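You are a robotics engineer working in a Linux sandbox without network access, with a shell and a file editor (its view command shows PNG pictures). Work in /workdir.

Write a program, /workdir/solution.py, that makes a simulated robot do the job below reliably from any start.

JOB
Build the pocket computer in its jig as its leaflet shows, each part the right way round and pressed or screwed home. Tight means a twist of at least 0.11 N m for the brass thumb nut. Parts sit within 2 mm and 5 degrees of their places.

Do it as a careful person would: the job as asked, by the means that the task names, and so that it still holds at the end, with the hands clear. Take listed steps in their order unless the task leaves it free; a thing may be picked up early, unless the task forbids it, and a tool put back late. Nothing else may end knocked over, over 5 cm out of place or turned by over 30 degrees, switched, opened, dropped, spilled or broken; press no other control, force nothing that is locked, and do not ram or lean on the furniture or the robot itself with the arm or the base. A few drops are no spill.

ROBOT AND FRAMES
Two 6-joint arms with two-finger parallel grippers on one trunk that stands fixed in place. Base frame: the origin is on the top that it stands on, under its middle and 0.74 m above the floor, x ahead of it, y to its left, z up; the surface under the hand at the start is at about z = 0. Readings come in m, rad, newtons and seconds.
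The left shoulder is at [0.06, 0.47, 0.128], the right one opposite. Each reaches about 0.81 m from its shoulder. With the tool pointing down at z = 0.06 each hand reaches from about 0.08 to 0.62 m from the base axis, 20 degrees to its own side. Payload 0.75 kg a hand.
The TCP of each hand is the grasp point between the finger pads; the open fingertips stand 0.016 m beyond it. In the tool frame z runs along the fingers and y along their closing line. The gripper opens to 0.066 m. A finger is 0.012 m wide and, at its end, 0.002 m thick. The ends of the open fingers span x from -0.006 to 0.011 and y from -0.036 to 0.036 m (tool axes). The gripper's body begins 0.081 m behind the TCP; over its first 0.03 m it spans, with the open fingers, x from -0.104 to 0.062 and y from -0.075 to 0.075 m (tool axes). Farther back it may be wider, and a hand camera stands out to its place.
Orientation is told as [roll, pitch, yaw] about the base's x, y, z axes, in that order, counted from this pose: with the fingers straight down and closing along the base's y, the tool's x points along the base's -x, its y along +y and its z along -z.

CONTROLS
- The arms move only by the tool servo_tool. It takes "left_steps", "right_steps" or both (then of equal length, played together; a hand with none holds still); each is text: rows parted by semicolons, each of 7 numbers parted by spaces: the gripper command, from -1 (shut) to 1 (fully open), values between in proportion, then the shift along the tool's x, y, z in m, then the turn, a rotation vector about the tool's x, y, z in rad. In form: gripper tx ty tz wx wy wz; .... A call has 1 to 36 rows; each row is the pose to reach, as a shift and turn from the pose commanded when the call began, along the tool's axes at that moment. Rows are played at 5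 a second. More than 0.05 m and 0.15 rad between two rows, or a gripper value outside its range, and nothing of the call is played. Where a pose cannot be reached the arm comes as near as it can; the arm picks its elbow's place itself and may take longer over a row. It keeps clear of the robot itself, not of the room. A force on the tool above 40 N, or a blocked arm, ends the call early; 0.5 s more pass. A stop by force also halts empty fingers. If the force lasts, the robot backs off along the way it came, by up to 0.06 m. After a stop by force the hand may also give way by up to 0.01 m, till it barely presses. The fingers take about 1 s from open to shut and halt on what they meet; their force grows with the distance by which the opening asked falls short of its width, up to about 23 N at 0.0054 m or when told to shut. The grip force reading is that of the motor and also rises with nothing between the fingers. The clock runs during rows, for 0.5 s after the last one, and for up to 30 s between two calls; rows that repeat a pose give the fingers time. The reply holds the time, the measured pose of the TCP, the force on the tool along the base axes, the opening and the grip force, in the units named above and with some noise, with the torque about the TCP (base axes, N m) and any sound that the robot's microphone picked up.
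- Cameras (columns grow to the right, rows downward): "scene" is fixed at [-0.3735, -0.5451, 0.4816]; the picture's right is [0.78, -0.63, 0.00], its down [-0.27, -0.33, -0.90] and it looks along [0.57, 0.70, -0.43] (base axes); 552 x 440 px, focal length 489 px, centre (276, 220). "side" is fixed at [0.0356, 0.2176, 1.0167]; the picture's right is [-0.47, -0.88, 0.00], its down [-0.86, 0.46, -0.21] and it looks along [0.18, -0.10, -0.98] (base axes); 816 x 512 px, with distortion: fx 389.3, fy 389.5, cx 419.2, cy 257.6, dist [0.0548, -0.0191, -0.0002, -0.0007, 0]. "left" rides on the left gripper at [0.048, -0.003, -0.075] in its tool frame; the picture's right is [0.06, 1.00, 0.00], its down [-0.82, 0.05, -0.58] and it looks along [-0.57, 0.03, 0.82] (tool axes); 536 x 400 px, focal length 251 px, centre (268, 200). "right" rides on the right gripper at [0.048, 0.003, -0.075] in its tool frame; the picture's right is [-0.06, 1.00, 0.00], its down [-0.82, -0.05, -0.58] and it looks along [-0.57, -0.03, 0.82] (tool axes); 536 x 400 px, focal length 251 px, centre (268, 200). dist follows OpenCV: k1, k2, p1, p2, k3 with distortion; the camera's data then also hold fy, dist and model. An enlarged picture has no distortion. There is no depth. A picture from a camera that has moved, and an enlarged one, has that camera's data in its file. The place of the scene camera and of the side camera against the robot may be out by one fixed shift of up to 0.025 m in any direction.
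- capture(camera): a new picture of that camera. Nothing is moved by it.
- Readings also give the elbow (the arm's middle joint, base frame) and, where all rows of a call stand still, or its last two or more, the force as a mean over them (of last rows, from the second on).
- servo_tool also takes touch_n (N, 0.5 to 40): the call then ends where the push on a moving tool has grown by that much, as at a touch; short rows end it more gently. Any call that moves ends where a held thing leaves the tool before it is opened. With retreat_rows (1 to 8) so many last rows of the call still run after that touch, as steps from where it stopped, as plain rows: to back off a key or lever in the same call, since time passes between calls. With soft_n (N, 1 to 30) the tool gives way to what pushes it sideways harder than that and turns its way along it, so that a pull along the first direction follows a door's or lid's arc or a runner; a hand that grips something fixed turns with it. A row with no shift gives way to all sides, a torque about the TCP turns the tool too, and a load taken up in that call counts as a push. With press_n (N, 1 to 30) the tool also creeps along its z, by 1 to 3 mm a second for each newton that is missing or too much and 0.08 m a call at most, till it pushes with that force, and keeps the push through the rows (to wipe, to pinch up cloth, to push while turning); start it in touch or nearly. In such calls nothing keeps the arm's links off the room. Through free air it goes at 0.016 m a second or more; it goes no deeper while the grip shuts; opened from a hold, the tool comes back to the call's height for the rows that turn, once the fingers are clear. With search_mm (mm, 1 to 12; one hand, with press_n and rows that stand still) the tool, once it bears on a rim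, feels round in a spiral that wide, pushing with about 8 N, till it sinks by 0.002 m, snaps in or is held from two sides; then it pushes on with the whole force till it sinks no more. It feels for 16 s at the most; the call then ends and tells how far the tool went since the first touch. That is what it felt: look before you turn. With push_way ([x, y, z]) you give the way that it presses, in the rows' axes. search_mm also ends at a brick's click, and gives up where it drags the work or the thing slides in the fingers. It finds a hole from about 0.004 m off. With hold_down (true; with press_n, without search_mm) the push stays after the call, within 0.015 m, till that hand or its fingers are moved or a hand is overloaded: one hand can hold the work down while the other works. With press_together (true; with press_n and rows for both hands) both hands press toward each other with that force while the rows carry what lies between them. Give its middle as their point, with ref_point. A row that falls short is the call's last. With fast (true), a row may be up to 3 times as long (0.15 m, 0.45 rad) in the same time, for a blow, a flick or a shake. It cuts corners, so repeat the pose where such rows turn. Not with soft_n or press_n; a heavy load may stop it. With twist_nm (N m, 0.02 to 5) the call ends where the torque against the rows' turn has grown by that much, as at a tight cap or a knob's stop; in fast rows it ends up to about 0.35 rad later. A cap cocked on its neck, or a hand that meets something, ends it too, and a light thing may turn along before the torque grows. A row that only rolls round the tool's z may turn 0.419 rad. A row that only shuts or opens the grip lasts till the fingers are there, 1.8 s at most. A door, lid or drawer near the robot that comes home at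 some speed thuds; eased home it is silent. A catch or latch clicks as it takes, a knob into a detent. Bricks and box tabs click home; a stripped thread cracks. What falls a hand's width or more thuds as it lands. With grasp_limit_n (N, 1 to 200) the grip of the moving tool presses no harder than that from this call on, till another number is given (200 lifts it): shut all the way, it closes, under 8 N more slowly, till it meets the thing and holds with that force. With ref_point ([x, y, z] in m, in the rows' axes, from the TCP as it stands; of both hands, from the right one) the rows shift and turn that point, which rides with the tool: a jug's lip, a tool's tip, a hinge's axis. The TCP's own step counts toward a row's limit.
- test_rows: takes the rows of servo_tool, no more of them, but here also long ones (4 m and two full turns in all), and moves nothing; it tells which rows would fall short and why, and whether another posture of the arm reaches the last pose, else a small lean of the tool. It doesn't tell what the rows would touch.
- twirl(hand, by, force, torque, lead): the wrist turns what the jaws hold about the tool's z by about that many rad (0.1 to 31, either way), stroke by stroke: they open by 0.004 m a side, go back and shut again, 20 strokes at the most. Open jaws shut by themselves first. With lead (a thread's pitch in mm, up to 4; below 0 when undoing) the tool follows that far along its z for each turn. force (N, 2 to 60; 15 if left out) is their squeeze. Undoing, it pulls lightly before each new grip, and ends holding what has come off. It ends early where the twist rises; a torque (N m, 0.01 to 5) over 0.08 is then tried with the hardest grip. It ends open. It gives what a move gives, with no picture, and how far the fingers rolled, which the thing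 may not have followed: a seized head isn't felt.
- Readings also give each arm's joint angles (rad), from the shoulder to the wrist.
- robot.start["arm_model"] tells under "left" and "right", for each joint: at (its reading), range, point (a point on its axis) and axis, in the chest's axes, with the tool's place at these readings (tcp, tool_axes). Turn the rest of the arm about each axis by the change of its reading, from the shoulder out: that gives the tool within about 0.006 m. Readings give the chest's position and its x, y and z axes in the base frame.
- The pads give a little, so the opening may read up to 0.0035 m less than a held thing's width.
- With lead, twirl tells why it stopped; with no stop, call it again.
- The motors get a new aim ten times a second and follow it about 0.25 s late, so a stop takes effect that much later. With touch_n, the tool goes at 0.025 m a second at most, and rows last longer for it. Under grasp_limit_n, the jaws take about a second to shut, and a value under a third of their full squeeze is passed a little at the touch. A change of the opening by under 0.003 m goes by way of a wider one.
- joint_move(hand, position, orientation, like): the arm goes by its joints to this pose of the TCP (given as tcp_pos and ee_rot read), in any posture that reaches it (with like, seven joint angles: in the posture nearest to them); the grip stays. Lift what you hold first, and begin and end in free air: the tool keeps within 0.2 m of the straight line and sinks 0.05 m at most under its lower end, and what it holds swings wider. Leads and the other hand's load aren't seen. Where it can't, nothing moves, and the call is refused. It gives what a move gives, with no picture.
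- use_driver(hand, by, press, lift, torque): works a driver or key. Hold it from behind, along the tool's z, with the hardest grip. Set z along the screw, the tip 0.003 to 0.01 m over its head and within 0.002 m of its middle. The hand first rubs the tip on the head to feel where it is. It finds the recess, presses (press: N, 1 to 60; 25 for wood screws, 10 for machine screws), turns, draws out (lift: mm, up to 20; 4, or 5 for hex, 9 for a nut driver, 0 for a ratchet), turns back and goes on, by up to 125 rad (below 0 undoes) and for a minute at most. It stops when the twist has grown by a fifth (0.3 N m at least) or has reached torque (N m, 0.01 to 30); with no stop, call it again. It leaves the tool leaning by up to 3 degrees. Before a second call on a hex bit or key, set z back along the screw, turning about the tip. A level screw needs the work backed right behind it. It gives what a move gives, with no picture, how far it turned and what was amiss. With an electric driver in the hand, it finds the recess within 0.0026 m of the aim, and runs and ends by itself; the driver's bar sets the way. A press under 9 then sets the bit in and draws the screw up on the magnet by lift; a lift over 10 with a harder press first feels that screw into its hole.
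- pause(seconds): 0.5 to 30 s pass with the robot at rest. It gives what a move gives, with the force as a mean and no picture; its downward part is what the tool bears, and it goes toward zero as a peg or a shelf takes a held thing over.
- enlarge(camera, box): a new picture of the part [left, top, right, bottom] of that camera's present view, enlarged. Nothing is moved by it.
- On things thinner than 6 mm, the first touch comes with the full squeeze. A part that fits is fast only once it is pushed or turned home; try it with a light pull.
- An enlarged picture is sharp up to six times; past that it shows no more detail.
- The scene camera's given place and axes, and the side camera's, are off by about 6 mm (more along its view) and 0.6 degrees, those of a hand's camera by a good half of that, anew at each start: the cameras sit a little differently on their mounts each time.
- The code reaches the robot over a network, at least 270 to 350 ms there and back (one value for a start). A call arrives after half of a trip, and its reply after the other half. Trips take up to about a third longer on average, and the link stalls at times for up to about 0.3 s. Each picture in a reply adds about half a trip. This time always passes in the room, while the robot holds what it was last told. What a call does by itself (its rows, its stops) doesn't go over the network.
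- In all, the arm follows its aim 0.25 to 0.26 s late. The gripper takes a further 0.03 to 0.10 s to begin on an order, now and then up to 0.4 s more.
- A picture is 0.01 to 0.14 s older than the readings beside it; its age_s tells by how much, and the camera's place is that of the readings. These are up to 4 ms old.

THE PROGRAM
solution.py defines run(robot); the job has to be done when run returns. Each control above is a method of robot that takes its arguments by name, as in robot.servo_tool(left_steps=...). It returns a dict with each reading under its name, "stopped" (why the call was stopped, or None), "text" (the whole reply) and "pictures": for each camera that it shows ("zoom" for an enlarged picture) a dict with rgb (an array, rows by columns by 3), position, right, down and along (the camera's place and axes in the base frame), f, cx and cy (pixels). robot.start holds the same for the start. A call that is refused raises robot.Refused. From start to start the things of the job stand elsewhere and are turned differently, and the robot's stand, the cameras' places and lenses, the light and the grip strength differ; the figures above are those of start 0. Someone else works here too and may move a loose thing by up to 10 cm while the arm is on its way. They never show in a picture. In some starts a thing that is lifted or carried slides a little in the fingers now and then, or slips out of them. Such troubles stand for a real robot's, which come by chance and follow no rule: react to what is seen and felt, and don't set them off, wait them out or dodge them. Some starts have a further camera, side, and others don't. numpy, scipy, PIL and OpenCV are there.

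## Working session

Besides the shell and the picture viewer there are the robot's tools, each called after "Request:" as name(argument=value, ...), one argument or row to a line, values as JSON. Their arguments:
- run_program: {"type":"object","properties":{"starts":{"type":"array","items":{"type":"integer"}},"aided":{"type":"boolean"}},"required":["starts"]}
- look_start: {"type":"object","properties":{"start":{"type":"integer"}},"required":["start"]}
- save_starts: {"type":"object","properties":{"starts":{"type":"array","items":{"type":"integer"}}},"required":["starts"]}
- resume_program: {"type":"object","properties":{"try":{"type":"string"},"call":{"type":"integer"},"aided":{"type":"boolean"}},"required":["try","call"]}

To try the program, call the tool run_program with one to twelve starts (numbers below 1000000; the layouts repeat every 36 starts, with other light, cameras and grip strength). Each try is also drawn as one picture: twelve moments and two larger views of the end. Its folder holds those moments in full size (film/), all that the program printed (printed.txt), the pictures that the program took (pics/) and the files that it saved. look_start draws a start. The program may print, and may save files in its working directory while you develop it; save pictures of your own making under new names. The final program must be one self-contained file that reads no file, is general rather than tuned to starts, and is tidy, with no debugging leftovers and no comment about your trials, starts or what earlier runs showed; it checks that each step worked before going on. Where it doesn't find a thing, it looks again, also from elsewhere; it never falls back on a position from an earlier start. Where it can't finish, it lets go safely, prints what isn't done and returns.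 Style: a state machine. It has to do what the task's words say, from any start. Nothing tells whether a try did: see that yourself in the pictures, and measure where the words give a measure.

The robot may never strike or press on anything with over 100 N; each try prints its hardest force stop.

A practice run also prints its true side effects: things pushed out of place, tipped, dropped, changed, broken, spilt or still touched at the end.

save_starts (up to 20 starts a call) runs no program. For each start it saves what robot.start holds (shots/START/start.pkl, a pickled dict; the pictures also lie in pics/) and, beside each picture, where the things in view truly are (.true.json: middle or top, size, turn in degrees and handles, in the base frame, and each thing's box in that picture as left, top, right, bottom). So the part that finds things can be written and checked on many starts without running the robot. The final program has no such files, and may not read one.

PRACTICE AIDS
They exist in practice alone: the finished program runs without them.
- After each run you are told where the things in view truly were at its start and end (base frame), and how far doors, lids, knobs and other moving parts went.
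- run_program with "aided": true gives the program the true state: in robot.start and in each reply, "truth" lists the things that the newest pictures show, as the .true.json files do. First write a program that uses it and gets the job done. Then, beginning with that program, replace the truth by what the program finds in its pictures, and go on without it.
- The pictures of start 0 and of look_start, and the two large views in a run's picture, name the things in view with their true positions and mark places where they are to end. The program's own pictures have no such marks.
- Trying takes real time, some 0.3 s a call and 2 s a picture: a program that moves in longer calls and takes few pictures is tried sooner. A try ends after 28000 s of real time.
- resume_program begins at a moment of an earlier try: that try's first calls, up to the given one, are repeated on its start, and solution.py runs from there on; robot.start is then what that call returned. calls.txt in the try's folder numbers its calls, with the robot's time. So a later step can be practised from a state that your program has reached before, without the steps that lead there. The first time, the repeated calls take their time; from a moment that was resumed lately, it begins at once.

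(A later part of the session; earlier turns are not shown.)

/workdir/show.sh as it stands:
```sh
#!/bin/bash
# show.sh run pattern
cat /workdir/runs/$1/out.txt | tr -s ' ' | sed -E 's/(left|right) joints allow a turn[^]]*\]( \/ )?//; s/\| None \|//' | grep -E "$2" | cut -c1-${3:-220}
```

```bash
cd /workdir/dev; cat handling.py
```

```text
from planner import *

# ---------------------------------------------------------------------------- taking and placing

AIMS = np.array([(0, 0), (0, 0), (0, 1), (0, -1), (1, 0), (-1, 0), (0, 0), (1, 1.5), (-1, -1.5), (-1, 1.5), (1, -1.5)]) * MM
PRESS_FORCES = (7, 10, 14, 18, 23, 28)
STROKE = 2.7            # the wrist turns a nut from minus this angle to plus this angle
LIGHT_STROKES, HARD_STROKES = 6, 6
LIGHT_GRIP, HARDEST_GRIP = 5, 200       # N
TIGHT = 0.14            # N m


class Handler(Planner):
    """Handles one part at a time, as its planned move says."""

    def __init__(self, robot):
        super().__init__(robot)
        self.part, self.move, self.arm = None, None, self.arms[0]
        self.in_hand, self.as_gripped = None, None      # the held part's pose in the tool's frame, now and at first
        self.jig_surveyed, self.jig_rehearsed = None, None
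        self.level, self.askew = None, False            # the height at which the part lies; whether it tipped in the grip
        self.doubts = []

    # -- short moves

    def go(self, tool, pace=1.0):
        """Moves the tool along a short, straight way."""
        arm = self.arm
        arm.commanded()
        way = pose_step(inv(arm.tool()) @ tool)
        if norm(way[:3]) < 0.008 and norm(way[3:]) < 5 * DEG:
            waypoints = [arm.trim(tool)]
        else:
            count = 1 + int(norm(way[:3]) / 0.025)
            waypoints = [arm.reach(arm.tool() @ step_pose(way * (k + 1) / count)) for k in range(count)]
        if any(posture is None for posture in waypoints):
            raise Blocked(f"a place is out of the {arm.hand} arm's reach")
        arm.glide(waypoints, pace)

    def rise(self, height):
        """Lifts the fingertips to a height."""
        missing = height - self.arm.tip()[2]
        if missing > 0.003:
            self.go(raised(self.arm.tool(), missing))

    def withdraw(self):
        """Takes the loosened fingers up and out of the work, and opens them."""
        self.rise(self.arm.tip()[2] + 0.012)
        self.arm.ask_opening(OPEN)
        self.rise(max(CARRY_HEIGHT + 0.01, self.arm.tip()[2] + 0.005))

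    def bear_down(self, tool, force):
        """Pushes down, keeping to the plumb line through a pose. Gives how far the fingertips sank."""
        arm = self.arm
        before = arm.tip()[2]
        arm.push(arm.trim(raised(tool, before - apply(tool, FINGERTIP)[2])), force)
        note("push", force, offset(tool, arm.tool()), arm)
        return before - arm.tip()[2]

    def lower(self, tool):
        """Lets the hand down towards a pose in short steps, until something stops it or a catch snaps."""
        stalls = 0
        for _ in range(16):
            stalls = stalls + 1 if self.bear_down(tool, 4 + 3 * stalls) < 0.7 * MM else 0
            if stalls == 2 or self.arm.clicked or self.arm.tip()[2] < apply(tool, FINGERTIP)[2] - 0.006:
                break

    # -- taking

    def follow(self, shift_mm, turn_deg):
        """Looks at the loose part, which must be near where it was last seen."""
        part, view = self.part, self.arm.look()
        doubt = part.doubt + camera_doubt(inv(view.place) @ part.place, shift_mm, turn_deg)
        if self.level is not None:
            scale = np.array([1, 1, min(1.0, 0.4 * MM / math.sqrt(doubt[2, 2])), 1, 1, 1])
            part.place, doubt = raised(part.place, self.level - part.place[2, 3]), doubt * np.outer(scale, scale)
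        found = self.examine(view, part, part.place, doubt)
        note("follow", part.name, found, offset(part.place, view.place @ found.place), view, part)
        if found.score < 0.52 or found.facing < -0.3:
            raise Setback(f"the {part.name} is not where it was")
        self.adopt(view, part, found)

    def approach(self):
        """Brings the open fingers round the part, looking at it again on the way."""
        arm, part, hold = self.arm, self.part, self.move.hold
        part.place, part.doubt, arm.clicked = self.move.source, part.play, False
        self.level, self.askew = self.resting_level(part), False
        grounded = hold.grounded and self.level == 0
        arm.ask_opening(OPEN)
        self.travel(arm, arm.reach(raised(part.place @ hold.tool, CARRY_HEIGHT + 0.005 - part.place[2, 3] / 2)))
        self.follow(1, 0.2)
        arm.ask_opening(hold.opening)
        self.go(raised(part.place @ hold.tool, part.shape.high[2] + 0.006))
        self.follow(0.5, 0.2)
        for attempt in range(4):
            self.go(raised(part.place @ hold.tool, 0.003 * grounded), 1.0 if attempt else 0.5)
            if grounded:
                self.feel_bench()
            self.follow((0.3, 0.3, 0.1), 0.1)
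            miss = offset(part.place @ hold.tool, arm.tool())
            note("take miss", miss)
            if (abs(miss) < (1.3 + 20 * part.pattern.radius, 2, 1.2, 2, 2, 2.5)).all():
                break

    def feel_bench(self):
        """Sets the fingertips on the bench, which tells the part's height better than a picture does."""
        arm, part = self.arm, self.part
        tool = part.place @ self.move.hold.tool
        self.lower(tool)
        arm.relax()
        error = arm.tip()[2] - apply(tool, FINGERTIP)[2]
        note("felt", error / MM, arm.tip()[2] / MM)
        if abs(error) > 0.0035:
            raise Setback(f"the fingers did not come down beside the {part.name}")
        self.level, part.doubt = part.place[2, 3] + error, spread((1.5, 1.5, 0.1), (0.3, 0.3, 1))

    def grip(self):
        arm, part = self.arm, self.part
        before = inv(arm.tool()) @ part.place
        arm.squeeze(HARDEST_GRIP)
        note("closed", arm.opening / MM)
        if not self.holding():
            raise Setback(f"the fingers did not close on the {part.name}")
        view, tilt = arm.look(), self.wobble()
        found = self.examine(view, part, arm.tool() @ before, spread((1.2, 1.2, 0.4), (tilt, tilt, 2)))
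        note("gripped", part.name, found, offset(arm.tool() @ before, view.place @ found.place), view, part)
        self.in_hand = self.as_gripped = arm.mount() @ found.place if found.score > 0.5 else before
        part.place = None

    def holding(self):
        return -0.004 < self.arm.opening - self.move.hold.width < 0.0015

    def wobble(self):
        """By how many degrees the part may tilt in the fingers; on a small one that cannot be seen."""
        return 2.0 if self.part.pattern.radius > 0.022 else 0.5

    def held_place(self):
        return self.arm.tool() @ self.in_hand

    def watch_load(self):
        """Looks how the part sits in the fingers, where it may have slid. Gives the picture."""
        arm, part = self.arm, self.part
        if not self.holding():
            raise Setback(f"the {part.name} slipped out of the fingers")
        view, tilt = arm.look(), self.wobble()
        prior, pivot = arm.tool() @ self.as_gripped, pose(None, -apply(inv(self.as_gripped), FINGERTIP))
        found, moved = (self.examine(view, part, prior, camera_doubt(pivot, *doubt))
                        for doubt in (((0.3, 0.3, 1.5), (tilt, tilt, 0.5)), (2.5, 2.5 * tilt)))
        note("held", part.name, moved, found, offset(prior, view.place @ found.place), view, part)
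        if moved.support > found.support + 0.15 and moved.score > 0.5:
            note("MOVED", offset(prior, view.place @ moved.place))
            self.in_hand = self.as_gripped = arm.mount() @ moved.place
        elif found.score > 0.45:
            self.in_hand = arm.mount() @ found.place
        self.askew |= max(found.score, moved.score) < 0.45 or (self.move.hold.tool @ self.in_hand)[2, 2] < math.cos(7 * DEG)
        return view

    def draw_out(self):
        """Slides the held part out from under the foot plate of an arm, if it lies so near."""
        outline = apply(self.held_place(), self.part.shape.corners)[:, :2].astype(np.float32)
        for arm in self.arms:
            foot = arm.chain.points[0, :2]
            missing = 0.125 + cv2.pointPolygonTest(cv2.convexHull(outline), foot.tolist(), True)
            if missing > 0.003:
                away = outline.mean(0) - foot
                self.go(flat_pose(*away * missing / norm(away), 0.001) @ self.arm.tool(), 0.3)

    def carry(self, place):
        """Lifts the part and takes it over a place."""
        arm = self.arm
        if self.held_place()[2, 3] < 0.01:
            self.draw_out()
        self.rise(arm.tip()[2] + CARRY_HEIGHT - self.held_place()[2, 3])
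        self.watch_load()
        height = CARRY_HEIGHT + 0.4 * self.part.pattern.radius * self.askew
        self.rise(arm.tip()[2] + height - self.held_place()[2, 3])
        goal = arm.reach(raised(place, height - place[2, 3]) @ inv(self.in_hand))
        self.travel(arm, goal, apply(self.in_hand, self.part.shape.corners))

    def let_go(self):
        self.arm.relax()
        self.part.place, self.in_hand = self.held_place(), None
        self.arm.set_opening(self.move.hold.opening - 0.003)
        self.withdraw()

    def set_down(self, spot):
        self.carry(spot)
        self.watch_load()
        self.go(raised(spot, 0.006) @ inv(self.in_hand), 0.5)
        self.lower(spot @ inv(self.in_hand))
        self.let_go()

    # -- building in

    def rehearse(self):
        """Looks at the seat with an empty hand, from the posture in which the part will hide much of it."""
        arm, part = self.arm, self.part
        seat = self.seat_of(part)
        arm.ask_opening(OPEN)
        self.travel(arm, arm.reach(raised(seat @ self.move.hold.tool, CARRY_HEIGHT + 0.005 - seat[2, 3] / 2)))
        view = arm.look()
        loose = [(part.shape, part.place)]
        self.jig_rehearsed = self.sight_assembly(view, self.jig_surveyed, 1.2, 0.4, loose)
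        if self.jig_rehearsed is None:
            raise Setback("the work does not look as it should")
        self.jig.place = self.jig_rehearsed
        self.sight_base(view, self.jig.place, part.base)

    def watch_work(self):
        """Looks at the held part and the work together. Gives the part's pose as seen from its seat."""
        view = self.watch_load()
        if self.askew:
            raise Setback(f"the {self.part.name} has tipped in the fingers")
        seen = self.sight_assembly(view, self.jig_rehearsed, 0.4, 0.15, [(self.part.shape, self.held_place())])
        self.jig.place = self.jig_rehearsed if seen is None else seen
        note("misfit", offset(self.seat_of(self.part), self.held_place()))
        return inv(self.seat_of(self.part)) @ self.held_place()

    def over_seat(self, aim, height=0.0):
        return self.seat_of(self.part) @ flat_pose(*aim, height) @ inv(self.in_hand)

    def entered(self, place):
        """Whether the part, at a place, has found its way into its seat."""
        part = self.part
        misfit = inv(self.seat_of(part)) @ place
        twist = abs((yaw_of(misfit) + part.period / 2) % part.period - part.period / 2)
        return (norm(misfit[:2, 3]) < 0.002 and misfit[2, 3] < part.entry and (twist < 3 * DEG or part.spin == 5)
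                and (misfit[0, 0] if part.spin == 3 else misfit[2, 2]) > math.cos(5 * DEG))

    def bring(self):
        """Carries the part to just over its seat."""
        part = self.part
        self.carry(self.seat_of(part) @ flat_pose(0, part.aside))
        self.watch_work()
        self.go(self.over_seat((0, part.aside), part.rim + 0.004))
        self.watch_work()

    def align(self, aim):
        """Brings the part over a point near its seat, as well as the soft joints let it."""
        part = self.part
        for attempt in range(7):
            misfit = inv(self.seat_of(part)) @ self.held_place()
            over = misfit[2, 3] - part.rim
            self.go(self.over_seat(aim, part.rim + (over if 0.002 < over < 0.0045 else 0.003)))
            astray = apply(self.watch_work(), part.shape.corners) - part.shape.corners
            if norm(astray[:, :2] - aim, axis=1).max() < (0.7 + 0.08 * attempt) * MM + 0.003 * part.pattern.radius:
                break

    def press(self, tool, most):
        """Bears down harder and harder, until a catch snaps."""
        for force in PRESS_FORCES:
            for _ in range(3):
                if self.arm.clicked or force > most:
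                    return
                if self.bear_down(tool, force) < 0.7 * MM:
                    break

    def seat(self, aim):
        """Lowers the part and presses it if it has a catch. False if it is not down in its seat."""
        arm, part = self.arm, self.part
        self.lower(self.over_seat(aim))
        if arm.clicked:
            return True
        misfit = self.watch_work()
        if part.fastening != SNAP:
            return self.entered(self.held_place())
        if misfit[2, 3] >= part.entry:
            return False
        self.press(self.over_seat(aim), part.force)
        return arm.clicked or (self.watch_work()[2, 3] < 0.0008 and self.entered(self.held_place()))

    def insert(self):
        """Puts the held part into its seat; where it lands on the rim, it is lifted and aimed anew."""
        if not self.entered(self.held_place()):
            self.bring()
        elif self.seat(AIMS[0]):
            return
        drift = np.zeros(2)     # of the hand on its way down
        for aim in AIMS:
            self.align(aim - drift)
            if self.seat(aim - drift):
                return
            landed = (inv(self.seat_of(self.part)) @ self.held_place())[:2, 3]
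            drift = np.clip(drift + 0.6 * (landed - aim), -0.002, 0.002)
            note("PECK failed", aim / MM, drift / MM)
            self.rise(self.arm.tip()[2] + 0.004)
        raise Setback(f"the {self.part.name} does not go into its seat")

    def hover(self, over):
        """Brings the hand to a pose in the jig's frame, looking at the work on the way."""
        self.travel(self.arm, self.arm.reach(raised(self.jig.place @ over, 0.037)))
        for _ in range(6):
            self.resight(1.0, 0.3)
            miss = offset(self.jig.place @ over, self.arm.tool())
            note("hover miss", miss)
            if norm(miss[:2]) < 1.2 and abs(miss[2]) < 4:
                break
            self.go(self.jig.place @ over)

    def press_home(self, part):
        """Presses on a part in its seat with the fingertips. False if no catch was heard to shut."""
        _, self.arm, hold = min(((self.reach_cost(arm, hold, self.seat_of(part)) + 0.5 * (arm is not self.arm), arm, hold)
                                 for arm in self.arms for hold in part.presses), key=lambda option: option[0])
        arm = self.arm
        arm.ask_opening(hold.width)
        self.hover(raised(part.home() @ hold.tool, 0.008))
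        tool, arm.clicked = self.seat_of(part) @ hold.tool, False
        self.lower(tool)
        self.press(tool, part.force + 4)
        arm.relax()
        self.withdraw()
        return arm.clicked

    def resight(self, shift_mm, turn_deg):
        """Looks at the work, with the part that was let go in its seat. Gives the picture."""
        view = self.arm.look()
        load = [(self.part.shape, self.seat_of(self.part))]
        seen = self.sight_assembly(view, self.jig.place, shift_mm, turn_deg, load)
        self.jig.place = self.jig.place if seen is None else seen
        return view

    def inspect(self):
        """Looks at the part that was let go, and counts it as built in if it sits in its seat."""
        part, view = self.part, self.resight(1.0, 0.3)
        seat = self.seat_of(part)
        found = self.examine(view, part, seat, spread((1.5, 1.5, 1), (self.wobble(), self.wobble(), 2)))
        miss = offset(seat, view.place @ found.place)
        note("INSPECT", part.name, found, miss, self.open_catches(), view, part)
        down = miss[2] < (1.2 if part.fastening == THREAD else 2.2)
        if found.score > 0.5 and found.facing > -0.3 and down and norm(miss[:2]) < 1.8 and norm(miss[3:]) < 4:
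            part.built_in = part.home() @ flat_pose(*miss[:2] * MM, 0, miss[5] * DEG)
        elif part.fastening == SNAP and self.open_catches() <= 0:
            part.built_in = part.home()
        else:
            raise Setback(f"the {part.name} does not sit in its seat")
        part.place = None
        self.rebuild()

    def open_catches(self):
        """How many catches should have been heard to shut during this step, and were not."""
        return (self.part.fastening == SNAP) - sum(arm.catches for arm in self.arms)

    # -- thumb nuts

    def straddle_nut(self, tolerance):
        """Sets the fingers upright round the nut, with their tips clear of the frame."""
        arm, seat = self.arm, self.seat_of(self.part)
        arm.commanded()
        for attempt in range(10):
            tool = upright(*seat[:2, 3], seat[2, 3] + 0.0042 + FINGERTIP[2], yaw_of(arm.tool()) - math.pi)
            miss = apply(arm.tool(), FINGERTIP * UP) - apply(tool, FINGERTIP * UP)
            note("straddle", miss / MM)
            if max(norm(miss[:2]), abs(miss[2]) / 1.5) < tolerance + 0.12 * MM * attempt:
                return
            self.go(tool)
        raise Setback("the fingers cannot be set round the nut")

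    def loosen_fingers(self):
        if self.arm.command is not None:
            self.arm.relax()
        self.in_hand = None
        self.arm.set_opening(self.move.hold.opening)

    def regrip(self, force):
        """Lets go of the nut, turns the wrist back and grips it again."""
        self.loosen_fingers()
        self.straddle_nut(1.6 * MM)
        self.arm.roll(-STROKE)
        self.resight(0.7, 0.2)
        self.straddle_nut(0.8 * MM)
        self.arm.squeeze(force)
        if not self.holding():
            raise Setback("the fingers did not close on the nut")

    def stroke(self, hard):
        """Turns the nut as far as the wrist goes. Gives "free", "slipped" or, where its twist stopped the wrist, "tight"."""
        arm = self.arm
        self.regrip(HARDEST_GRIP if hard else LIGHT_GRIP)
        try:
            arm.roll(STROKE, **({"step": 0.165, "twist_nm": TIGHT} if hard else {}))
        except Setback as stop:
            note("stroke stopped", hard, arm.clockwise * arm.posture[5], arm, stop)
            tight = "torque" in str(stop) and arm.opening > self.move.hold.width - 0.003
            arm.set_opening(self.move.hold.opening)
            return "tight" if tight else "slipped"
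        note("stroke", hard, arm)
        return "free"

    def screw(self):
        """Runs the nut down with a light grip, then tightens it with the hardest until its twist stops the wrist."""
        part = self.part
        part.place = self.seat_of(part)
        if self.in_hand is None:
            self.arm.ask_opening(self.move.hold.opening)
            self.hover(raised(part.home() @ self.move.hold.tool, 0.02))
        for _ in range(LIGHT_STROKES):
            if self.stroke(hard=False) != "free":
                break
        results = []
        while results.count("tight") < 2 and len(results) < HARD_STROKES:
            results.append(self.stroke(hard=True))
        if "tight" not in results:
            self.doubts.append(f"a {part.name} slips in the fingers before it is felt to be tight")
        self.loosen_fingers()
        self.withdraw()
```

```bash
cd /workdir/dev; cat job.py harness.py sol_log.py ed.py
```

```text
from enum import Enum, auto

from handling import *

# ---------------------------------------------------------------------------- the job

SETBACKS_ALLOWED = 7        # for each part


class State(Enum):
    CALIBRATE = auto()
    SURVEY = auto()
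    NEXT_PART = auto()
    FIND = auto()
    PLAN = auto()
    TAKE = auto()
    RELAY = auto()
    INSERT = auto()
    SCREW = auto()
    PRESS = auto()
    INSPECT = auto()
    RECOVER = auto()
    GIVE_UP = auto()
    FINISH = auto()
    DONE = auto()


class Job(Handler):
    """The state machine. Each state is a method that gives the next state or raises a Setback."""

    def __init__(self, robot):
        super().__init__(robot)
        self.views, self.surveys, self.setbacks, self.trouble = [], 0, 0, None

    def run(self, state=State.CALIBRATE):
        while state is not State.DONE:
            note("STATE", state, self.part and self.part.name)
            try:
                state = getattr(self, "on_" + state.name.lower())()
            except Setback as setback:
                note("SETBACK", setback)
                self.setbacks, self.trouble = self.setbacks + 1, self.trouble if state is State.GIVE_UP else setback
                if state is State.FINISH:
                    state = State.DONE
                elif state is State.GIVE_UP:
                    state = State.FINISH
                else:
                    state = State.RECOVER if self.setbacks <= SETBACKS_ALLOWED else State.GIVE_UP
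        missing = [part.name for part in self.parts if part.built_in is None]
        print(f"Not done: {', '.join(missing)} ({self.trouble})." if missing else "All parts are built in.")
        for doubt in self.doubts:
            print(f"Not sure: {doubt}.")

    def on_calibrate(self):
        for arm in self.arms:
            self.arm = arm
            self.learn_arm(arm)
            self.views += self.survey(arm)
        self.find_leaflet(self.views)
        self.jig_surveyed = self.jig.place
        self.take_stock()
        return State.NEXT_PART

    def on_survey(self):
        self.surveys += 1
        self.views = [view for arm in self.arms for view in self.survey(arm, self.surveys)]
        self.take_stock()
        if self.part.place is None:
            raise Setback(f"the {self.part.name} was not found")
        return State.PLAN

    def take_stock(self):
        """Finds all loose parts in the survey's pictures, the large ones first."""
        loose = [part for part in self.parts if part.built_in is None]
        for part in loose:
            part.place = None
        for part in sorted(loose, key=lambda part: -part.pattern.radius):
            self.discover(part, self.views)

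    def on_next_part(self):
        self.part, self.setbacks = next((part for part in self.parts if part.built_in is None), None), 0
        if self.part is None:
            return State.FINISH
        for arm in self.arms:
            arm.catches = 0
        return State.SURVEY if self.part.place is None else State.PLAN

    def on_find(self):
        """Looks for the part round where it was last known, from two heights."""
        part, last = self.part, self.part.place
        if last is None:
            return State.SURVEY
        part.place = None
        arms = sorted(self.arms, key=lambda arm: norm(last[:2, 3] - arm.chain.points[0, :2]))
        for arm, distance, yaw in ((arms[0], 0.22, 0), (arms[0], 0.33, 0), (arms[1], 0.26, 60 * DEG)):
            self.arm = arm
            view = self.look_at(arm, last[:3, 3] * (1, 1, 0), distance, yaw)
            if view is None:
                continue
            fallen_first = norm(last[:2, 3] - self.jig.place[:2, 3]) < 0.12
            searches = [lambda: self.discover(part, [view]), lambda: self.discover_fallen(part, view, last)]
            if any(search() for search in (searches[::-1] if fallen_first else searches)):
                return State.PLAN
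        part.not_at.append(last[:2, 3])
        return State.SURVEY

    def on_plan(self):
        self.jig.place = self.jig_surveyed
        self.move = self.plan(self.part, self.views)
        if self.move.relay:
            self.arm = self.move.arm
            view = self.look_at(self.arm, self.move.target[:3, 3], 0.3)
            self.move = self.plan(self.part, self.views if view is None else [view])
        self.arm = self.move.arm
        note("plan", self.arm.hand, self.move.hold.tilt, self.move.cost, self.move.relay, self.move.source[:3, 3] / MM, self.move.target[:3, 3] / MM)
        if not self.move.relay:
            self.rehearse()
            if self.on_stud(self.part):
                return State.SCREW
        return State.TAKE

    def on_take(self):
        self.approach()
        self.grip()
        return State.RELAY if self.move.relay else State.INSERT

    def on_relay(self):
        self.set_down(self.move.target)
        self.setbacks += 0.5
        return State.PLAN if self.setbacks <= SETBACKS_ALLOWED else State.GIVE_UP

    def on_insert(self):
        self.insert()
        if self.part.fastening == THREAD:
            return State.SCREW
        self.let_go()
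        return State.PRESS

    def on_screw(self):
        self.screw()
        return State.PRESS

    def on_press(self):
        """Presses on the part if its catch has not shut, and on the parts in reach if one was heard to open."""
        part = self.part
        if part.fastening == SNAP and not self.arm.clicked and not self.press_home(part):
            raise Setback(f"the catch of the {part.name} does not shut")
        placed = [other for other in self.built() + [part] if other.presses]
        suspects = sorted((other for other in placed if not any(lid.covers(other) for lid in placed)),
                          key=lambda other: (norm(other.seat[:2, 3] - part.seat[:2, 3]), other.seat[2, 3]))
        for suspect in suspects + suspects[:1]:
            if self.open_catches() > 0:
                self.press_home(suspect)
        if self.open_catches() > 0:
            self.doubts.append(f"a catch was heard to open while the {part.name} went in, and not to shut again")
        return State.INSPECT

    def on_inspect(self):
        self.inspect()
        return State.NEXT_PART

    def on_recover(self):
        if isinstance(self.trouble, Blocked) and self.move is not None:
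            self.move.hold.cost += 2
        self.empty_hand()
        if self.jig_surveyed is None:
            return State.CALIBRATE
        self.jig.place = self.jig_surveyed
        return State.FIND

    def empty_hand(self):
        """Puts down what the hand still holds, and takes the hand out of the work."""
        arm = self.arm
        arm.order(arm.robot.pause, seconds=0.5)
        if self.in_hand is not None and self.holding() and not arm.clicked:
            spots = self.free_spots(self.part, self.views, arm, arm)
            spot = next((spot for _, spot in spots if self.take_cost(arm, self.part, self.move.hold, spot) < 1), None)
            if spot is not None:
                self.set_down(spot)
                return
            self.lower(arm.tool() @ flat_pose(0, 0, arm.tip()[2]))
        if self.in_hand is not None:
            self.part.place, self.in_hand = self.held_place(), None
        arm.set_opening(arm.opening + 0.007)
        self.withdraw()

    def on_give_up(self):
        self.empty_hand()
        return State.FINISH

    def on_finish(self):
        for arm in self.arms:
            if arm.tool()[1, 3] * arm.side < 0.34:
                self.park(arm)
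        return State.DONE


def run(robot):
    Job(robot).run()
"""dev only: logging, overlays, checkpoints"""
import copy,sys,os,pickle,time,glob,traceback
from base import Log
from job import *
from tools import draw,save
np.set_printoptions(precision=2,suppress=True,linewidth=200)
class H:
    out=None; robot=None; B=None; n=0; pics=True; ck=(State.PLAN,State.INSERT,State.SCREW,State.RECOVER)
def fmt(w):
    if isinstance(w,Arm):
        r=w.reply; return f"F{np.array(r.get(w.hand+'_mean force',r[w.hand+'_force'])).round(0)} Mz {r[w.hand+'_moment'][2]} w{w.opening/MM:.1f}"
    if isinstance(w,Fit): return f"[{getattr(w,'score',0):.2f} s{w.support:.2f} n{w.count} l{getattr(w,'like',0):.2f} v{getattr(w,'shown',0):.2f} f{getattr(w,'facing',0):.1f}]"
    if isinstance(w,(float,np.floating)): return f'{w:.2f}'
    return str(w)
def note(*words):
    words=list(words); tag=''
    if len(words)>2 and isinstance(words[-2],View):
        what=words.pop(); view=words.pop()
        if H.pics:
            if isinstance(what,Part): f=[w for w in words if isinstance(w,Fit)][-1]; what=(what.shape,f.place,H.B.scenery(view,what))
            H.n+=1; tag=f' o{H.n:03d}'; os.makedirs('ov',exist_ok=True)
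            cv2.imwrite(f'ov/{H.n:03d}.jpg',draw(view,[what[:2]],2,what[2])[:,:,::-1],[1,88])
    if words[0]=='STATE' and words[1] in H.ck: checkpoint(words[1])
    print(f'#{len(H.robot.log)-1+H.base}',*map(fmt,words),tag,file=H.out,flush=True)
def say(arm,tag=''):
    r=arm.reply; h=arm.hand
    note(tag,'F',np.array(r.get(h+'_mean force',r[h+'_force'])),'M',np.array(r[h+'_moment']),'w',arm.opening/MM,'|',r['stopped'],'|',extra(r))
def extra(r):
    return ' / '.join(l for l in r['text'].split('\n') if l and not l.startswith(('left_','right_','time_s','chest')))
def truth(name=None):
    for c in H.robot.log[::-1]:
        T=c[2].get('truth')
        if T: break
    else: return
    if isinstance(T,dict): T=T.get('things',T)
    note('truth',[(t['name'][-8:],t["centre"],t["foot_top_z"],t["yaw"],t['tilt']) for t in T if t['name']==name])
def checkpoint(state):
    B=H.B; views=B.views
    for a in B.arms: a.robot=None
    os.makedirs('ck',exist_ok=True); n=len(H.robot.log)-1+H.base
    if views and getattr(H,'saved',None) is not views:
        H.saved=views; H.vfile=os.path.abspath(f'ck/views{n}.pkl'); 
        small=[]
        for v in views:
            w=copy.copy(v); w.rgb=v.rgb.astype(np.float16); w.image=None; small.append(w)
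        pickle.dump(small,open(H.vfile,'wb'))
    B.views=getattr(H,'vfile',None); cls=B.__class__; B.__class__=Job
    pickle.dump((n,state,B),open(f'ck/{n}.pkl','wb'))
    B.views=views; B.__class__=cls
    for a in B.arms: a.robot=H.robot
def play(robot,cls=Job,prepare=None):
    """fresh start, or the state checkpointed at the moment resumed"""
    H.robot=robot=Log(robot); H.out=open('out.txt','w'); H.base=0
    for m in list(sys.modules.values()):
        if getattr(m,'note',None) is not None and '/workdir/dev' in (getattr(m,'__file__','') or '') and m.__name__!='harness': m.note=note
    try:
        if not os.path.exists('/workdir/resume.txt'): B,state=cls(robot),State.CALIBRATE
        else:
            H.base,state,B=pickle.load(open(open('/workdir/resume.txt').read().strip(),'rb'))
            B.__class__=cls; H.vfile=B.views; B.views=H.saved=pickle.load(open(B.views,'rb'))
            for v in B.views: v.rgb=v.rgb.astype(np.float32); v.image=v.rgb@OPPONENT.T
            for a in B.arms: a.robot=robot; a.__dict__.setdefault('clicked',False); a.__dict__.setdefault('catches',0)
            for p,q in zip([B.shell]+B.parts,kit()):
                for k,v in q.__dict__.items():
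                    if k not in('place','doubt','built_in','base'): setattr(p,k,v)
            B.rebuild()
            for a in B.arms:
                q=a.posture; a.read(robot.start)
                if abs(q-a.posture).max()>.03: a.command=None; note('resume mismatch',a.hand,q,a.posture)
        H.B=B
        if prepare: state=prepare(B,state) or state
        B.run(state)
    except Exception: note(traceback.format_exc()); print('CRASH')
    finally: note('END cpu',time.process_time()); H.robot.save(); H.out.close()
import sys; sys.path.insert(0,'/workdir/dev')
from harness import *
class X(Job):
    def watch_work(self):
        r=super().watch_work(); truth(self.part.name); return r
    def inspect(self):
        try: super().inspect()
        finally: truth(self.part.name)
    def on_recover(self):
        if self.part: truth(self.part.name)
        return super().on_recover()
def run(robot): play(robot,X)
def sub(f,*pairs):
    s=open(f).read()
    for a,b in zip(pairs[::2],pairs[1::2]):
        assert s.count(a)==1,(f,a,s.count(a))
        s=s.replace(a,b)
    open(f,'w').write(s)
def between(f,a,b,new):
    s=open(f).read(); i=s.index(a); j=s.index(b,i) if b else len(s); open(f,'w').write(s[:i]+new+s[j:])
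```

```bash
cd /workdir; for s in 9 5 21 7 8 11 14 29; do echo "== $s"; ./show.sh 019_start$s 'SETBACK|PECK|pop|MOVED' 170 | head -20; done
```

```text
== 9
#67 SETBACK stopped in row 7 (right hand): the held thing left the tool; the commanded pose is now the measured one 
#462 MOVED [ 2.71 -0.31 -0.44 -0.03 0.38 -0. ] 
== 5
#73 SETBACK stopped in row 3 (right hand): the held thing left the tool; the commanded pose is now the measured one 
#196 SETBACK stopped in row 7 (right hand): the held thing left the tool; the commanded pose is now the measured one 
#254 SETBACK stopped in row 7 (right hand): the held thing left the tool; the commanded pose is now the measured one 
#373 MOVED [ 1.21 -0.02 -2.41 -0.03 0.38 -0. ] 
#381 MOVED [ 0.91 -0.07 -0.44 -0.04 -0.92 -0. ] 
#391 PECK failed [0. 0.] [-0.31 -0.86] 
== 21
#68 SETBACK stopped in row 22 (right hand): the held thing left the tool; the commanded pose is now the measured one 
#369 SETBACK stopped in row 13 (left hand): the held thing left the tool; the commanded pose is now the measured one 
#430 MOVED [ 0.54 -0.52 -1.44 0.11 0.3 0. ] 
#434 MOVED [ 0.85 0.18 -1.23 0.04 -0.03 0. ] 
== 7
#58 SETBACK the main board is not where it was 
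#237 SETBACK stopped in row 7 (right hand): the held thing left the tool; the commanded pose is now the measured one 
#323 PECK failed [0. 0.] [-1.25 -0.24] 
#380 PECK failed [0. 0.] [ 1.23 -0.13] 
== 8
#448 PECK failed [0. 0.] [ 0.15 -0.23] 
#460 PECK failed [0. 0.] [-0.63 -0.16] 
#473 PECK failed [0. 1.] [-0.39 -0.13] 
#480 PECK failed [ 0. -1.] [-0.22 0.25] 
#489 PECK failed [1. 0.] [-0.27 0.41] 
#641 SETBACK stopped in row 9 (right hand): the held thing left the tool; the commanded pose is now the measured one 
== 11
#259 SETBACK the lithium cell is not where it was 
#362 PECK failed [0. 0.] [-1.04 -0.79] 
#440 SETBACK the fingers cannot be set round the nut 
#564 SETBACK the fingers cannot be set round the nut 
#722 SETBACK the brass thumb nut is not where it was 
#755 SETBACK the brass thumb nut was not found 
#809 SETBACK the brass thumb nut was not found 
#862 SETBACK the brass thumb nut was not found 
#891 SETBACK the brass thumb nut was not found 
#945 SETBACK the brass thumb nut was not found 
#998 SETBACK the brass thumb nut was not found 
#1027 SETBACK the brass thumb nut was not found 
== 14
#278 PECK failed [0. 0.] [ 0.23 -1.34] 
#451 MOVED [-1.16 0.1 -2.49 -0.05 -0.5 0. ] 
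== 29
#138 PECK failed [0. 0.] [-0.07 -1.39] 
#337 PECK failed [0. 0.] [-1.18 -0.35] 
#649 SETBACK stopped in row 7 (left hand): the held thing left the tool; the commanded pose is now the measured one 
```

```bash
cd /workdir; for s in 9 5 14 29; do echo "== $s"; ./show.sh 019_start$s 'stroke (stopped|True)|EXTRA|truth.*umb nut|STATE State.SCREW' 200 | sed -E 's/the torque against.*grown/torque/' | tail -26; done
```

```text
== 9
#427 EXTRA F[2. 5. 1.] Mz -0.15 w25.0 
#427 truth [('humb nut', [0.23, -0.325, 0.006], [0.0, 0.011], -96.0, 0), ('humb nut', [0.245, 0.063, 0.037], [0.032, 0.043], 44.0, 0)] 
#433 truth [('humb nut', [0.23, -0.325, 0.006], [0.0, 0.011], -96.0, 0), ('humb nut', [0.245, 0.063, 0.037], [0.032, 0.043], 44.0, 0)] 
#460 truth [('humb nut', [0.243, -0.051, 0.066], [0.06, 0.071], 152.0, 1), ('humb nut', [0.245, 0.063, 0.037], [0.032, 0.043], 44.0, 0)] 
#462 truth [('humb nut', [0.244, -0.049, 0.047], [0.041, 0.052], 151.0, 0), ('humb nut', [0.245, 0.063, 0.037], [0.032, 0.043], 44.0, 0)] 
#464 truth [('humb nut', [0.244, -0.048, 0.048], [0.042, 0.054], 152.0, 1), ('humb nut', [0.245, 0.063, 0.037], [0.032, 0.043], 44.0, 0)] 
#466 truth [('humb nut', [0.244, -0.047, 0.051], [0.045, 0.056], 151.0, 0), ('humb nut', [0.245, 0.063, 0.037], [0.032, 0.043], 44.0, 0)] 
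#468 truth [('humb nut', [0.244, -0.047, 0.051], [0.045, 0.056], 152.0, 0), ('humb nut', [0.245, 0.063, 0.037], [0.032, 0.043], 44.0, 0)] 
#470 truth [('humb nut', [0.244, -0.047, 0.051], [0.045, 0.056], 152.0, 0), ('humb nut', [0.245, 0.063, 0.037], [0.032, 0.043], 44.0, 0)] 
#472 truth [('humb nut', [0.244, -0.047, 0.051], [0.045, 0.056], 152.0, 0), ('humb nut', [0.245, 0.063, 0.037], [0.032, 0.043], 44.0, 0)] 
#474 truth [('humb nut', [0.244, -0.048, 0.051], [0.045, 0.056], 152.0, 1), ('humb nut', [0.245, 0.063, 0.037], [0.032, 0.043], 44.0, 0)] 
#479 truth [('humb nut', [0.245, -0.047, 0.042], [0.037, 0.048], 152.0, 0), ('humb nut', [0.245, 0.062, 0.037], [0.032, 0.043], 44.0, 0)] 
#479 STATE State.SCREW brass thumb nut 
#535 stroke stopped True 2.58 F[ 1. 3. -0.] Mz -0.11 w13.0 stopped in row 33 (right hand): the torque grew by the amount asked; the commanded pose is now the measured one 
#536 truth [('humb nut', [0.245, -0.048, 0.037], [0.032, 0.043], 127.0, 0), ('humb nut', [0.245, 0.062, 0.037], [0.032, 0.043], 43.0, 0)] 
#546 stroke stopped True -1.20 F[1. 2. 1.] Mz -0.1 w0.0 stopped in row 11 (right hand): the held thing left the tool; the commanded pose is now the measured one 
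#547 truth [('humb nut', [0.245, -0.048, 0.037], [0.032, 0.043], 125.0, 0), ('humb nut', [0.245, 0.062, 0.037], [0.032, 0.043], 44.0, 0)] 
#557 stroke stopped True -1.49 F[1. 3. 1.] Mz -0.09 w10.1 stopped in row 9 (right hand): the torque grew by the amount asked; the commanded pose is now the measured one 
#558 truth [('humb nut', [0.245, -0.048, 0.037], [0.032, 0.043], 122.0, 0), ('humb nut', [0.245, 0.062, 0.037], [0.032, 0.043], 43.0, 0)] 
#567 stroke stopped True -1.02 F[2. 3. 0.] Mz -0.1 w0.0 stopped in row 11 (right hand): the held thing left the tool; the commanded pose is now the measured one 
#568 truth [('humb nut', [0.245, -0.048, 0.037], [0.032, 0.043], 121.0, 0), ('humb nut', [0.245, 0.062, 0.037], [0.032, 0.043], 44.0, 0)] 
#577 stroke stopped True -2.00 F[-0. 2. -0.] Mz -0.34 w10.6 stopped in row 5 (right hand): the torque grew by the amount asked; the commanded pose is now the measured one 
#578 truth [('humb nut', [0.245, -0.048, 0.037], [0.032, 0.043], 119.0, 0), ('humb nut', [0.245, 0.062, 0.037], [0.032, 0.043], 44.0, 0)] 
#589 stroke stopped True -1.22 F[2. 3. 1.] Mz -0.37 w11.0 stopped in row 11 (right hand): the torque grew by the amount asked; the commanded pose is now the measured one 
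#590 truth [('humb nut', [0.245, -0.048, 0.037], [0.032, 0.043], 123.0, 0), ('humb nut', [0.245, 0.062, 0.037], [0.032, 0.043], 44.0, 0)] 
#596 truth [('humb nut', [0.245, -0.048, 0.037], [0.032, 0.043], 123.0, 0), ('humb nut', [0.245, 0.062, 0.037], [0.032, 0.043], 44.0, 0)] 
== 5
#396 truth [('humb nut', [0.331, -0.161, 0.006], [0.0, 0.011], -101.0, 0), ('humb nut', [0.245, 0.063, 0.051], [0.045, 0.057], -112.0, 1)] 
#401 truth [('humb nut', [0.331, -0.161, 0.006], [0.0, 0.011], -101.0, 0), ('humb nut', [0.245, 0.062, 0.042], [0.037, 0.048], -112.0, 0)] 
#401 STATE State.SCREW brass thumb nut 
#454 stroke True F[3. 7. 1.] Mz 0.12 w12.8 
#454 truth [('humb nut', [0.331, -0.161, 0.006], [0.0, 0.011], -101.0, 0), ('humb nut', [0.245, 0.063, 0.04], [0.035, 0.046], -106.0, 1)] 
#463 stroke stopped True -2.20 F[3. 8. 2.] Mz -0.12 w13.0 stopped in row 4 (right hand): the torque grew by the amount asked; the commanded pose is now the measured one 
#464 truth [('humb nut', [0.331, -0.161, 0.006], [0.0, 0.011], -101.0, 0), ('humb nut', [0.245, 0.063, 0.04], [0.035, 0.046], -137.0, 1)] 
#475 stroke stopped True -1.69 F[-1. -1. -0.] Mz -0.07 w13.1 stopped in row 8 (right hand): the torque grew by the amount asked; the commanded pose is now the measured one 
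#476 truth [('humb nut', [0.331, -0.161, 0.006], [0.0, 0.011], -101.0, 0), ('humb nut', [0.246, 0.062, 0.04], [0.035, 0.046], -164.0, 1)] 
#487 EXTRA F[2. 6. 1.] Mz -0.02 w25.0 
#487 truth [('humb nut', [0.331, -0.161, 0.006], [0.0, 0.011], -101.0, 0), ('humb nut', [0.245, 0.063, 0.037], [0.032, 0.043], -163.0, 0)] 
#493 truth [('humb nut', [0.331, -0.161, 0.006], [0.0, 0.011], -101.0, 0), ('humb nut', [0.245, 0.063, 0.037], [0.032, 0.043], -163.0, 0)] 
#511 truth [('humb nut', [0.243, -0.048, 0.066], [0.06, 0.072], 169.0, 1), ('humb nut', [0.245, 0.063, 0.037], [0.032, 0.043], -163.0, 0)] 
#513 truth [('humb nut', [0.244, -0.047, 0.049], [0.044, 0.055], 169.0, 0), ('humb nut', [0.245, 0.063, 0.037], [0.032, 0.043], -163.0, 0)] 
#515 truth [('humb nut', [0.244, -0.047, 0.049], [0.044, 0.055], 169.0, 0), ('humb nut', [0.245, 0.063, 0.037], [0.032, 0.043], -163.0, 0)] 
#520 truth [('humb nut', [0.245, -0.048, 0.042], [0.037, 0.048], 159.0, 0), ('humb nut', [0.245, 0.062, 0.037], [0.032, 0.043], -163.0, 0)] 
#520 STATE State.SCREW brass thumb nut 
#569 stroke True F[1. 0. 0.] Mz 0.15 w13.5 
#569 truth [('humb nut', [0.245, -0.048, 0.037], [0.032, 0.043], 173.0, 0), ('humb nut', [0.245, 0.062, 0.037], [0.032, 0.043], -163.0, 0)] 
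#577 stroke stopped True -1.47 F[1. 2. 0.] Mz -0.15 w12.8 stopped in row 9 (right hand): the torque grew by the amount asked; the commanded pose is now the measured one 
#578 truth [('humb nut', [0.245, -0.048, 0.037], [0.032, 0.043], 131.0, 0), ('humb nut', [0.245, 0.062, 0.037], [0.032, 0.043], -163.0, 0)] 
#586 stroke stopped True -2.22 F[ 0. 2. -0.] Mz -0.11 w12.8 stopped in row 4 (right hand): the torque grew by the amount asked; the commanded pose is now the measured one 
#587 truth [('humb nut', [0.245, -0.048, 0.037], [0.032, 0.043], 130.0, 0), ('humb nut', [0.245, 0.062, 0.037], [0.032, 0.043], -163.0, 0)] 
#597 EXTRA F[0. 1. 0.] Mz 0.0 w25.0 
#597 truth [('humb nut', [0.245, -0.047, 0.037], [0.032, 0.043], 114.0, 0), ('humb nut', [0.245, 0.063, 0.037], [0.032, 0.043], -163.0, 0)] 
#603 truth [('humb nut', [0.245, -0.047, 0.037], [0.032, 0.043], 114.0, 0), ('humb nut', [0.245, 0.063, 0.037], [0.032, 0.043], -163.0, 0)] 
== 14
#385 truth [('humb nut', [0.162, -0.361, 0.006], [0.0, 0.011], 177.0, 0), ('humb nut', [0.195, 0.062, 0.037], [0.032, 0.043], 103.0, 0)] 
#394 stroke stopped True -1.61 F[-1. -2. 1.] Mz -0.3 w11.7 stopped in row 8 (right hand): the torque grew by the amount asked; the commanded pose is now the measured one 
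#395 truth [('humb nut', [0.162, -0.361, 0.006], [0.0, 0.011], 177.0, 0), ('humb nut', [0.195, 0.062, 0.037], [0.032, 0.043], 100.0, 0)] 
#406 stroke stopped True -1.53 F[-1. -2. 1.] Mz -0.31 w10.2 stopped in row 9 (right hand): the torque grew by the amount asked; the commanded pose is now the measured one 
#407 truth [('humb nut', [0.162, -0.361, 0.006], [0.0, 0.011], 177.0, 0), ('humb nut', [0.195, 0.062, 0.037], [0.032, 0.043], 103.0, 0)] 
#417 stroke stopped True -2.01 F[-0. -2. 0.] Mz -0.07 w0.0 stopped in row 6 (right hand): the held thing left the tool; the commanded pose is now the measured one 
#418 truth [('humb nut', [0.162, -0.361, 0.006], [0.0, 0.011], 177.0, 0), ('humb nut', [0.195, 0.062, 0.037], [0.032, 0.043], 103.0, 0)] 
#428 stroke stopped True -2.11 F[-1. 1. -1.] Mz -0.15 w12.0 stopped in row 5 (right hand): the torque grew by the amount asked; the commanded pose is now the measured one 
#429 truth [('humb nut', [0.162, -0.361, 0.006], [0.0, 0.011], 177.0, 0), ('humb nut', [0.194, 0.062, 0.037], [0.032, 0.043], 102.0, 0)] 
#435 truth [('humb nut', [0.162, -0.361, 0.006], [0.0, 0.011], 177.0, 0), ('humb nut', [0.194, 0.062, 0.037], [0.032, 0.043], 102.0, 0)] 
#453 truth [('humb nut', [0.194, -0.049, 0.068], [0.063, 0.074], -139.0, 1), ('humb nut', [0.194, 0.062, 0.037], [0.032, 0.043], 102.0, 0)] 
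#455 truth [('humb nut', [0.195, -0.048, 0.051], [0.046, 0.057], -139.0, 1), ('humb nut', [0.194, 0.062, 0.037], [0.032, 0.043], 102.0, 0)] 
#457 truth [('humb nut', [0.194, -0.048, 0.049], [0.044, 0.055], -139.0, 1), ('humb nut', [0.194, 0.062, 0.037], [0.032, 0.043], 102.0, 0)] 
#464 truth [('humb nut', [0.195, -0.048, 0.042], [0.037, 0.048], -142.0, 0), ('humb nut', [0.195, 0.062, 0.037], [0.032, 0.043], 102.0, 0)] 
#464 STATE State.SCREW brass thumb nut 
#519 stroke True F[-0. -2. 0.] Mz 0.11 w12.8 
#519 truth [('humb nut', [0.195, -0.048, 0.038], [0.032, 0.043], -108.0, 0), ('humb nut', [0.195, 0.062, 0.037], [0.032, 0.043], 102.0, 0)] 
#525 stroke stopped True -1.22 F[-1. -2. 0.] Mz -0.29 w12.3 stopped in row 11 (right hand): the torque grew by the amount asked; the commanded pose is now the measured one 
#526 truth [('humb nut', [0.195, -0.048, 0.037], [0.032, 0.043], -167.0, 0), ('humb nut', [0.195, 0.062, 0.037], [0.032, 0.043], 102.0, 0)] 
#535 stroke stopped True -1.61 F[0. 2. 1.] Mz -0.34 w11.8 stopped in row 8 (right hand): the torque grew by the amount asked; the commanded pose is now the measured one 
#536 truth [('humb nut', [0.195, -0.048, 0.037], [0.032, 0.043], -173.0, 0), ('humb nut', [0.195, 0.062, 0.037], [0.032, 0.043], 102.0, 0)] 
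#546 stroke stopped True -1.99 F[-1. -5. 0.] Mz -0.36 w12.5 stopped in row 5 (right hand): the torque grew by the amount asked; the commanded pose is now the measured one 
#547 truth [('humb nut', [0.195, -0.048, 0.037], [0.032, 0.043], -172.0, 0), ('humb nut', [0.195, 0.062, 0.037], [0.032, 0.043], 102.0, 0)] 
#559 EXTRA F[-2. -4. -1.] Mz -0.03 w25.0 
#559 truth [('humb nut', [0.195, -0.048, 0.037], [0.032, 0.043], 177.0, 0), ('humb nut', [0.195, 0.062, 0.037], [0.032, 0.043], 102.0, 0)] 
#565 truth [('humb nut', [0.195, -0.048, 0.037], [0.032, 0.043], 177.0, 0), ('humb nut', [0.195, 0.062, 0.037], [0.032, 0.043], 102.0, 0)] 
== 29
#419 truth [('humb nut', [0.245, 0.112, 0.042], [0.037, 0.048], 157.0, 0), ('humb nut', [0.212, -0.109, 0.006], [0.0, 0.011], 31.0, 0)] 
#419 STATE State.SCREW brass thumb nut 
#477 stroke True F[-2. 2. -0.] Mz 0.14 w12.9 
#477 truth [('humb nut', [0.245, 0.112, 0.038], [0.032, 0.043], 163.0, 0), ('humb nut', [0.212, -0.109, 0.006], [0.0, 0.011], 31.0, 0)] 
#483 stroke stopped True -2.03 F[-0. 2. -1.] Mz -0.13 w12.9 stopped in row 5 (left hand): the torque grew by the amount asked; the commanded pose is now the measured one 
#484 truth [('humb nut', [0.245, 0.112, 0.037], [0.032, 0.043], 128.0, 0), ('humb nut', [0.212, -0.109, 0.006], [0.0, 0.011], 31.0, 0)] 
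#494 stroke stopped True -0.40 F[ 1. -2. 1.] Mz -0.13 w12.9 stopped in row 16 (left hand): the torque grew by the amount asked; the commanded pose is now the measured one 
#495 truth [('humb nut', [0.245, 0.112, 0.037], [0.032, 0.043], 124.0, 0), ('humb nut', [0.212, -0.109, 0.006], [0.0, 0.011], 31.0, 0)] 
#506 EXTRA F[ 0. -2. -0.] Mz 0.19 w13.7 
#506 truth [('humb nut', [0.245, 0.112, 0.037], [0.032, 0.043], 122.0, 0), ('humb nut', [0.212, -0.109, 0.006], [0.0, 0.011], 31.0, 0)] 
#511 truth [('humb nut', [0.245, 0.112, 0.037], [0.032, 0.043], 122.0, 0), ('humb nut', [0.212, -0.109, 0.006], [0.0, 0.011], 31.0, 0)] 
#531 truth [('humb nut', [0.245, 0.112, 0.037], [0.032, 0.043], 122.0, 0), ('humb nut', [0.245, 0.003, 0.069], [0.063, 0.075], -71.0, 2)] 
#533 truth [('humb nut', [0.245, 0.112, 0.037], [0.032, 0.043], 122.0, 0), ('humb nut', [0.243, 0.003, 0.053], [0.047, 0.059], -72.0, 2)] 
#535 truth [('humb nut', [0.245, 0.112, 0.037], [0.032, 0.043], 122.0, 0), ('humb nut', [0.244, 0.004, 0.051], [0.045, 0.056], -72.0, 2)] 
#537 truth [('humb nut', [0.245, 0.112, 0.037], [0.032, 0.043], 122.0, 0), ('humb nut', [0.244, 0.002, 0.051], [0.045, 0.057], -72.0, 1)] 
#543 truth [('humb nut', [0.245, 0.112, 0.037], [0.032, 0.043], 122.0, 0), ('humb nut', [0.245, 0.002, 0.042], [0.037, 0.048], -71.0, 0)] 
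#543 STATE State.SCREW brass thumb nut 
#598 stroke True F[-0. -0. -0.] Mz 0.12 w13.3 
#598 truth [('humb nut', [0.245, 0.112, 0.037], [0.032, 0.043], 122.0, 0), ('humb nut', [0.245, 0.002, 0.038], [0.032, 0.043], -94.0, 0)] 
#606 stroke stopped True -1.33 F[0. 0. 0.] Mz -0.17 w12.2 stopped in row 9 (right hand): the torque grew by the amount asked; the commanded pose is now the measured one 
#607 truth [('humb nut', [0.245, 0.112, 0.037], [0.032, 0.043], 122.0, 0), ('humb nut', [0.245, 0.002, 0.037], [0.032, 0.043], -131.0, 0)] 
#620 stroke stopped True -2.19 F[ 0. -1. 0.] Mz -0.13 w12.9 stopped in row 4 (right hand): the torque grew by the amount asked; the commanded pose is now the measured one 
#621 truth [('humb nut', [0.245, 0.112, 0.037], [0.032, 0.043], 122.0, 0), ('humb nut', [0.245, 0.002, 0.037], [0.032, 0.043], -133.0, 0)] 
#631 EXTRA F[-0. 0. -0.] Mz -0.02 w25.1 
#631 truth [('humb nut', [0.245, 0.112, 0.037], [0.032, 0.043], 122.0, 0), ('humb nut', [0.245, 0.002, 0.037], [0.032, 0.043], -151.0, 0)] 
#637 truth [('humb nut', [0.245, 0.112, 0.037], [0.032, 0.043], 122.0, 0), ('humb nut', [0.245, 0.002, 0.037], [0.032, 0.043], -151.0, 0)] 
```

```bash
cd /workdir; grep -l -i crack runs/*/out.txt; grep -h HEARD runs/019*/out.txt | sed 's/^#[0-9]* //' | sort | uniq -c | sort -rn | head -20
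```

```text
     46 HEARD snap 
```

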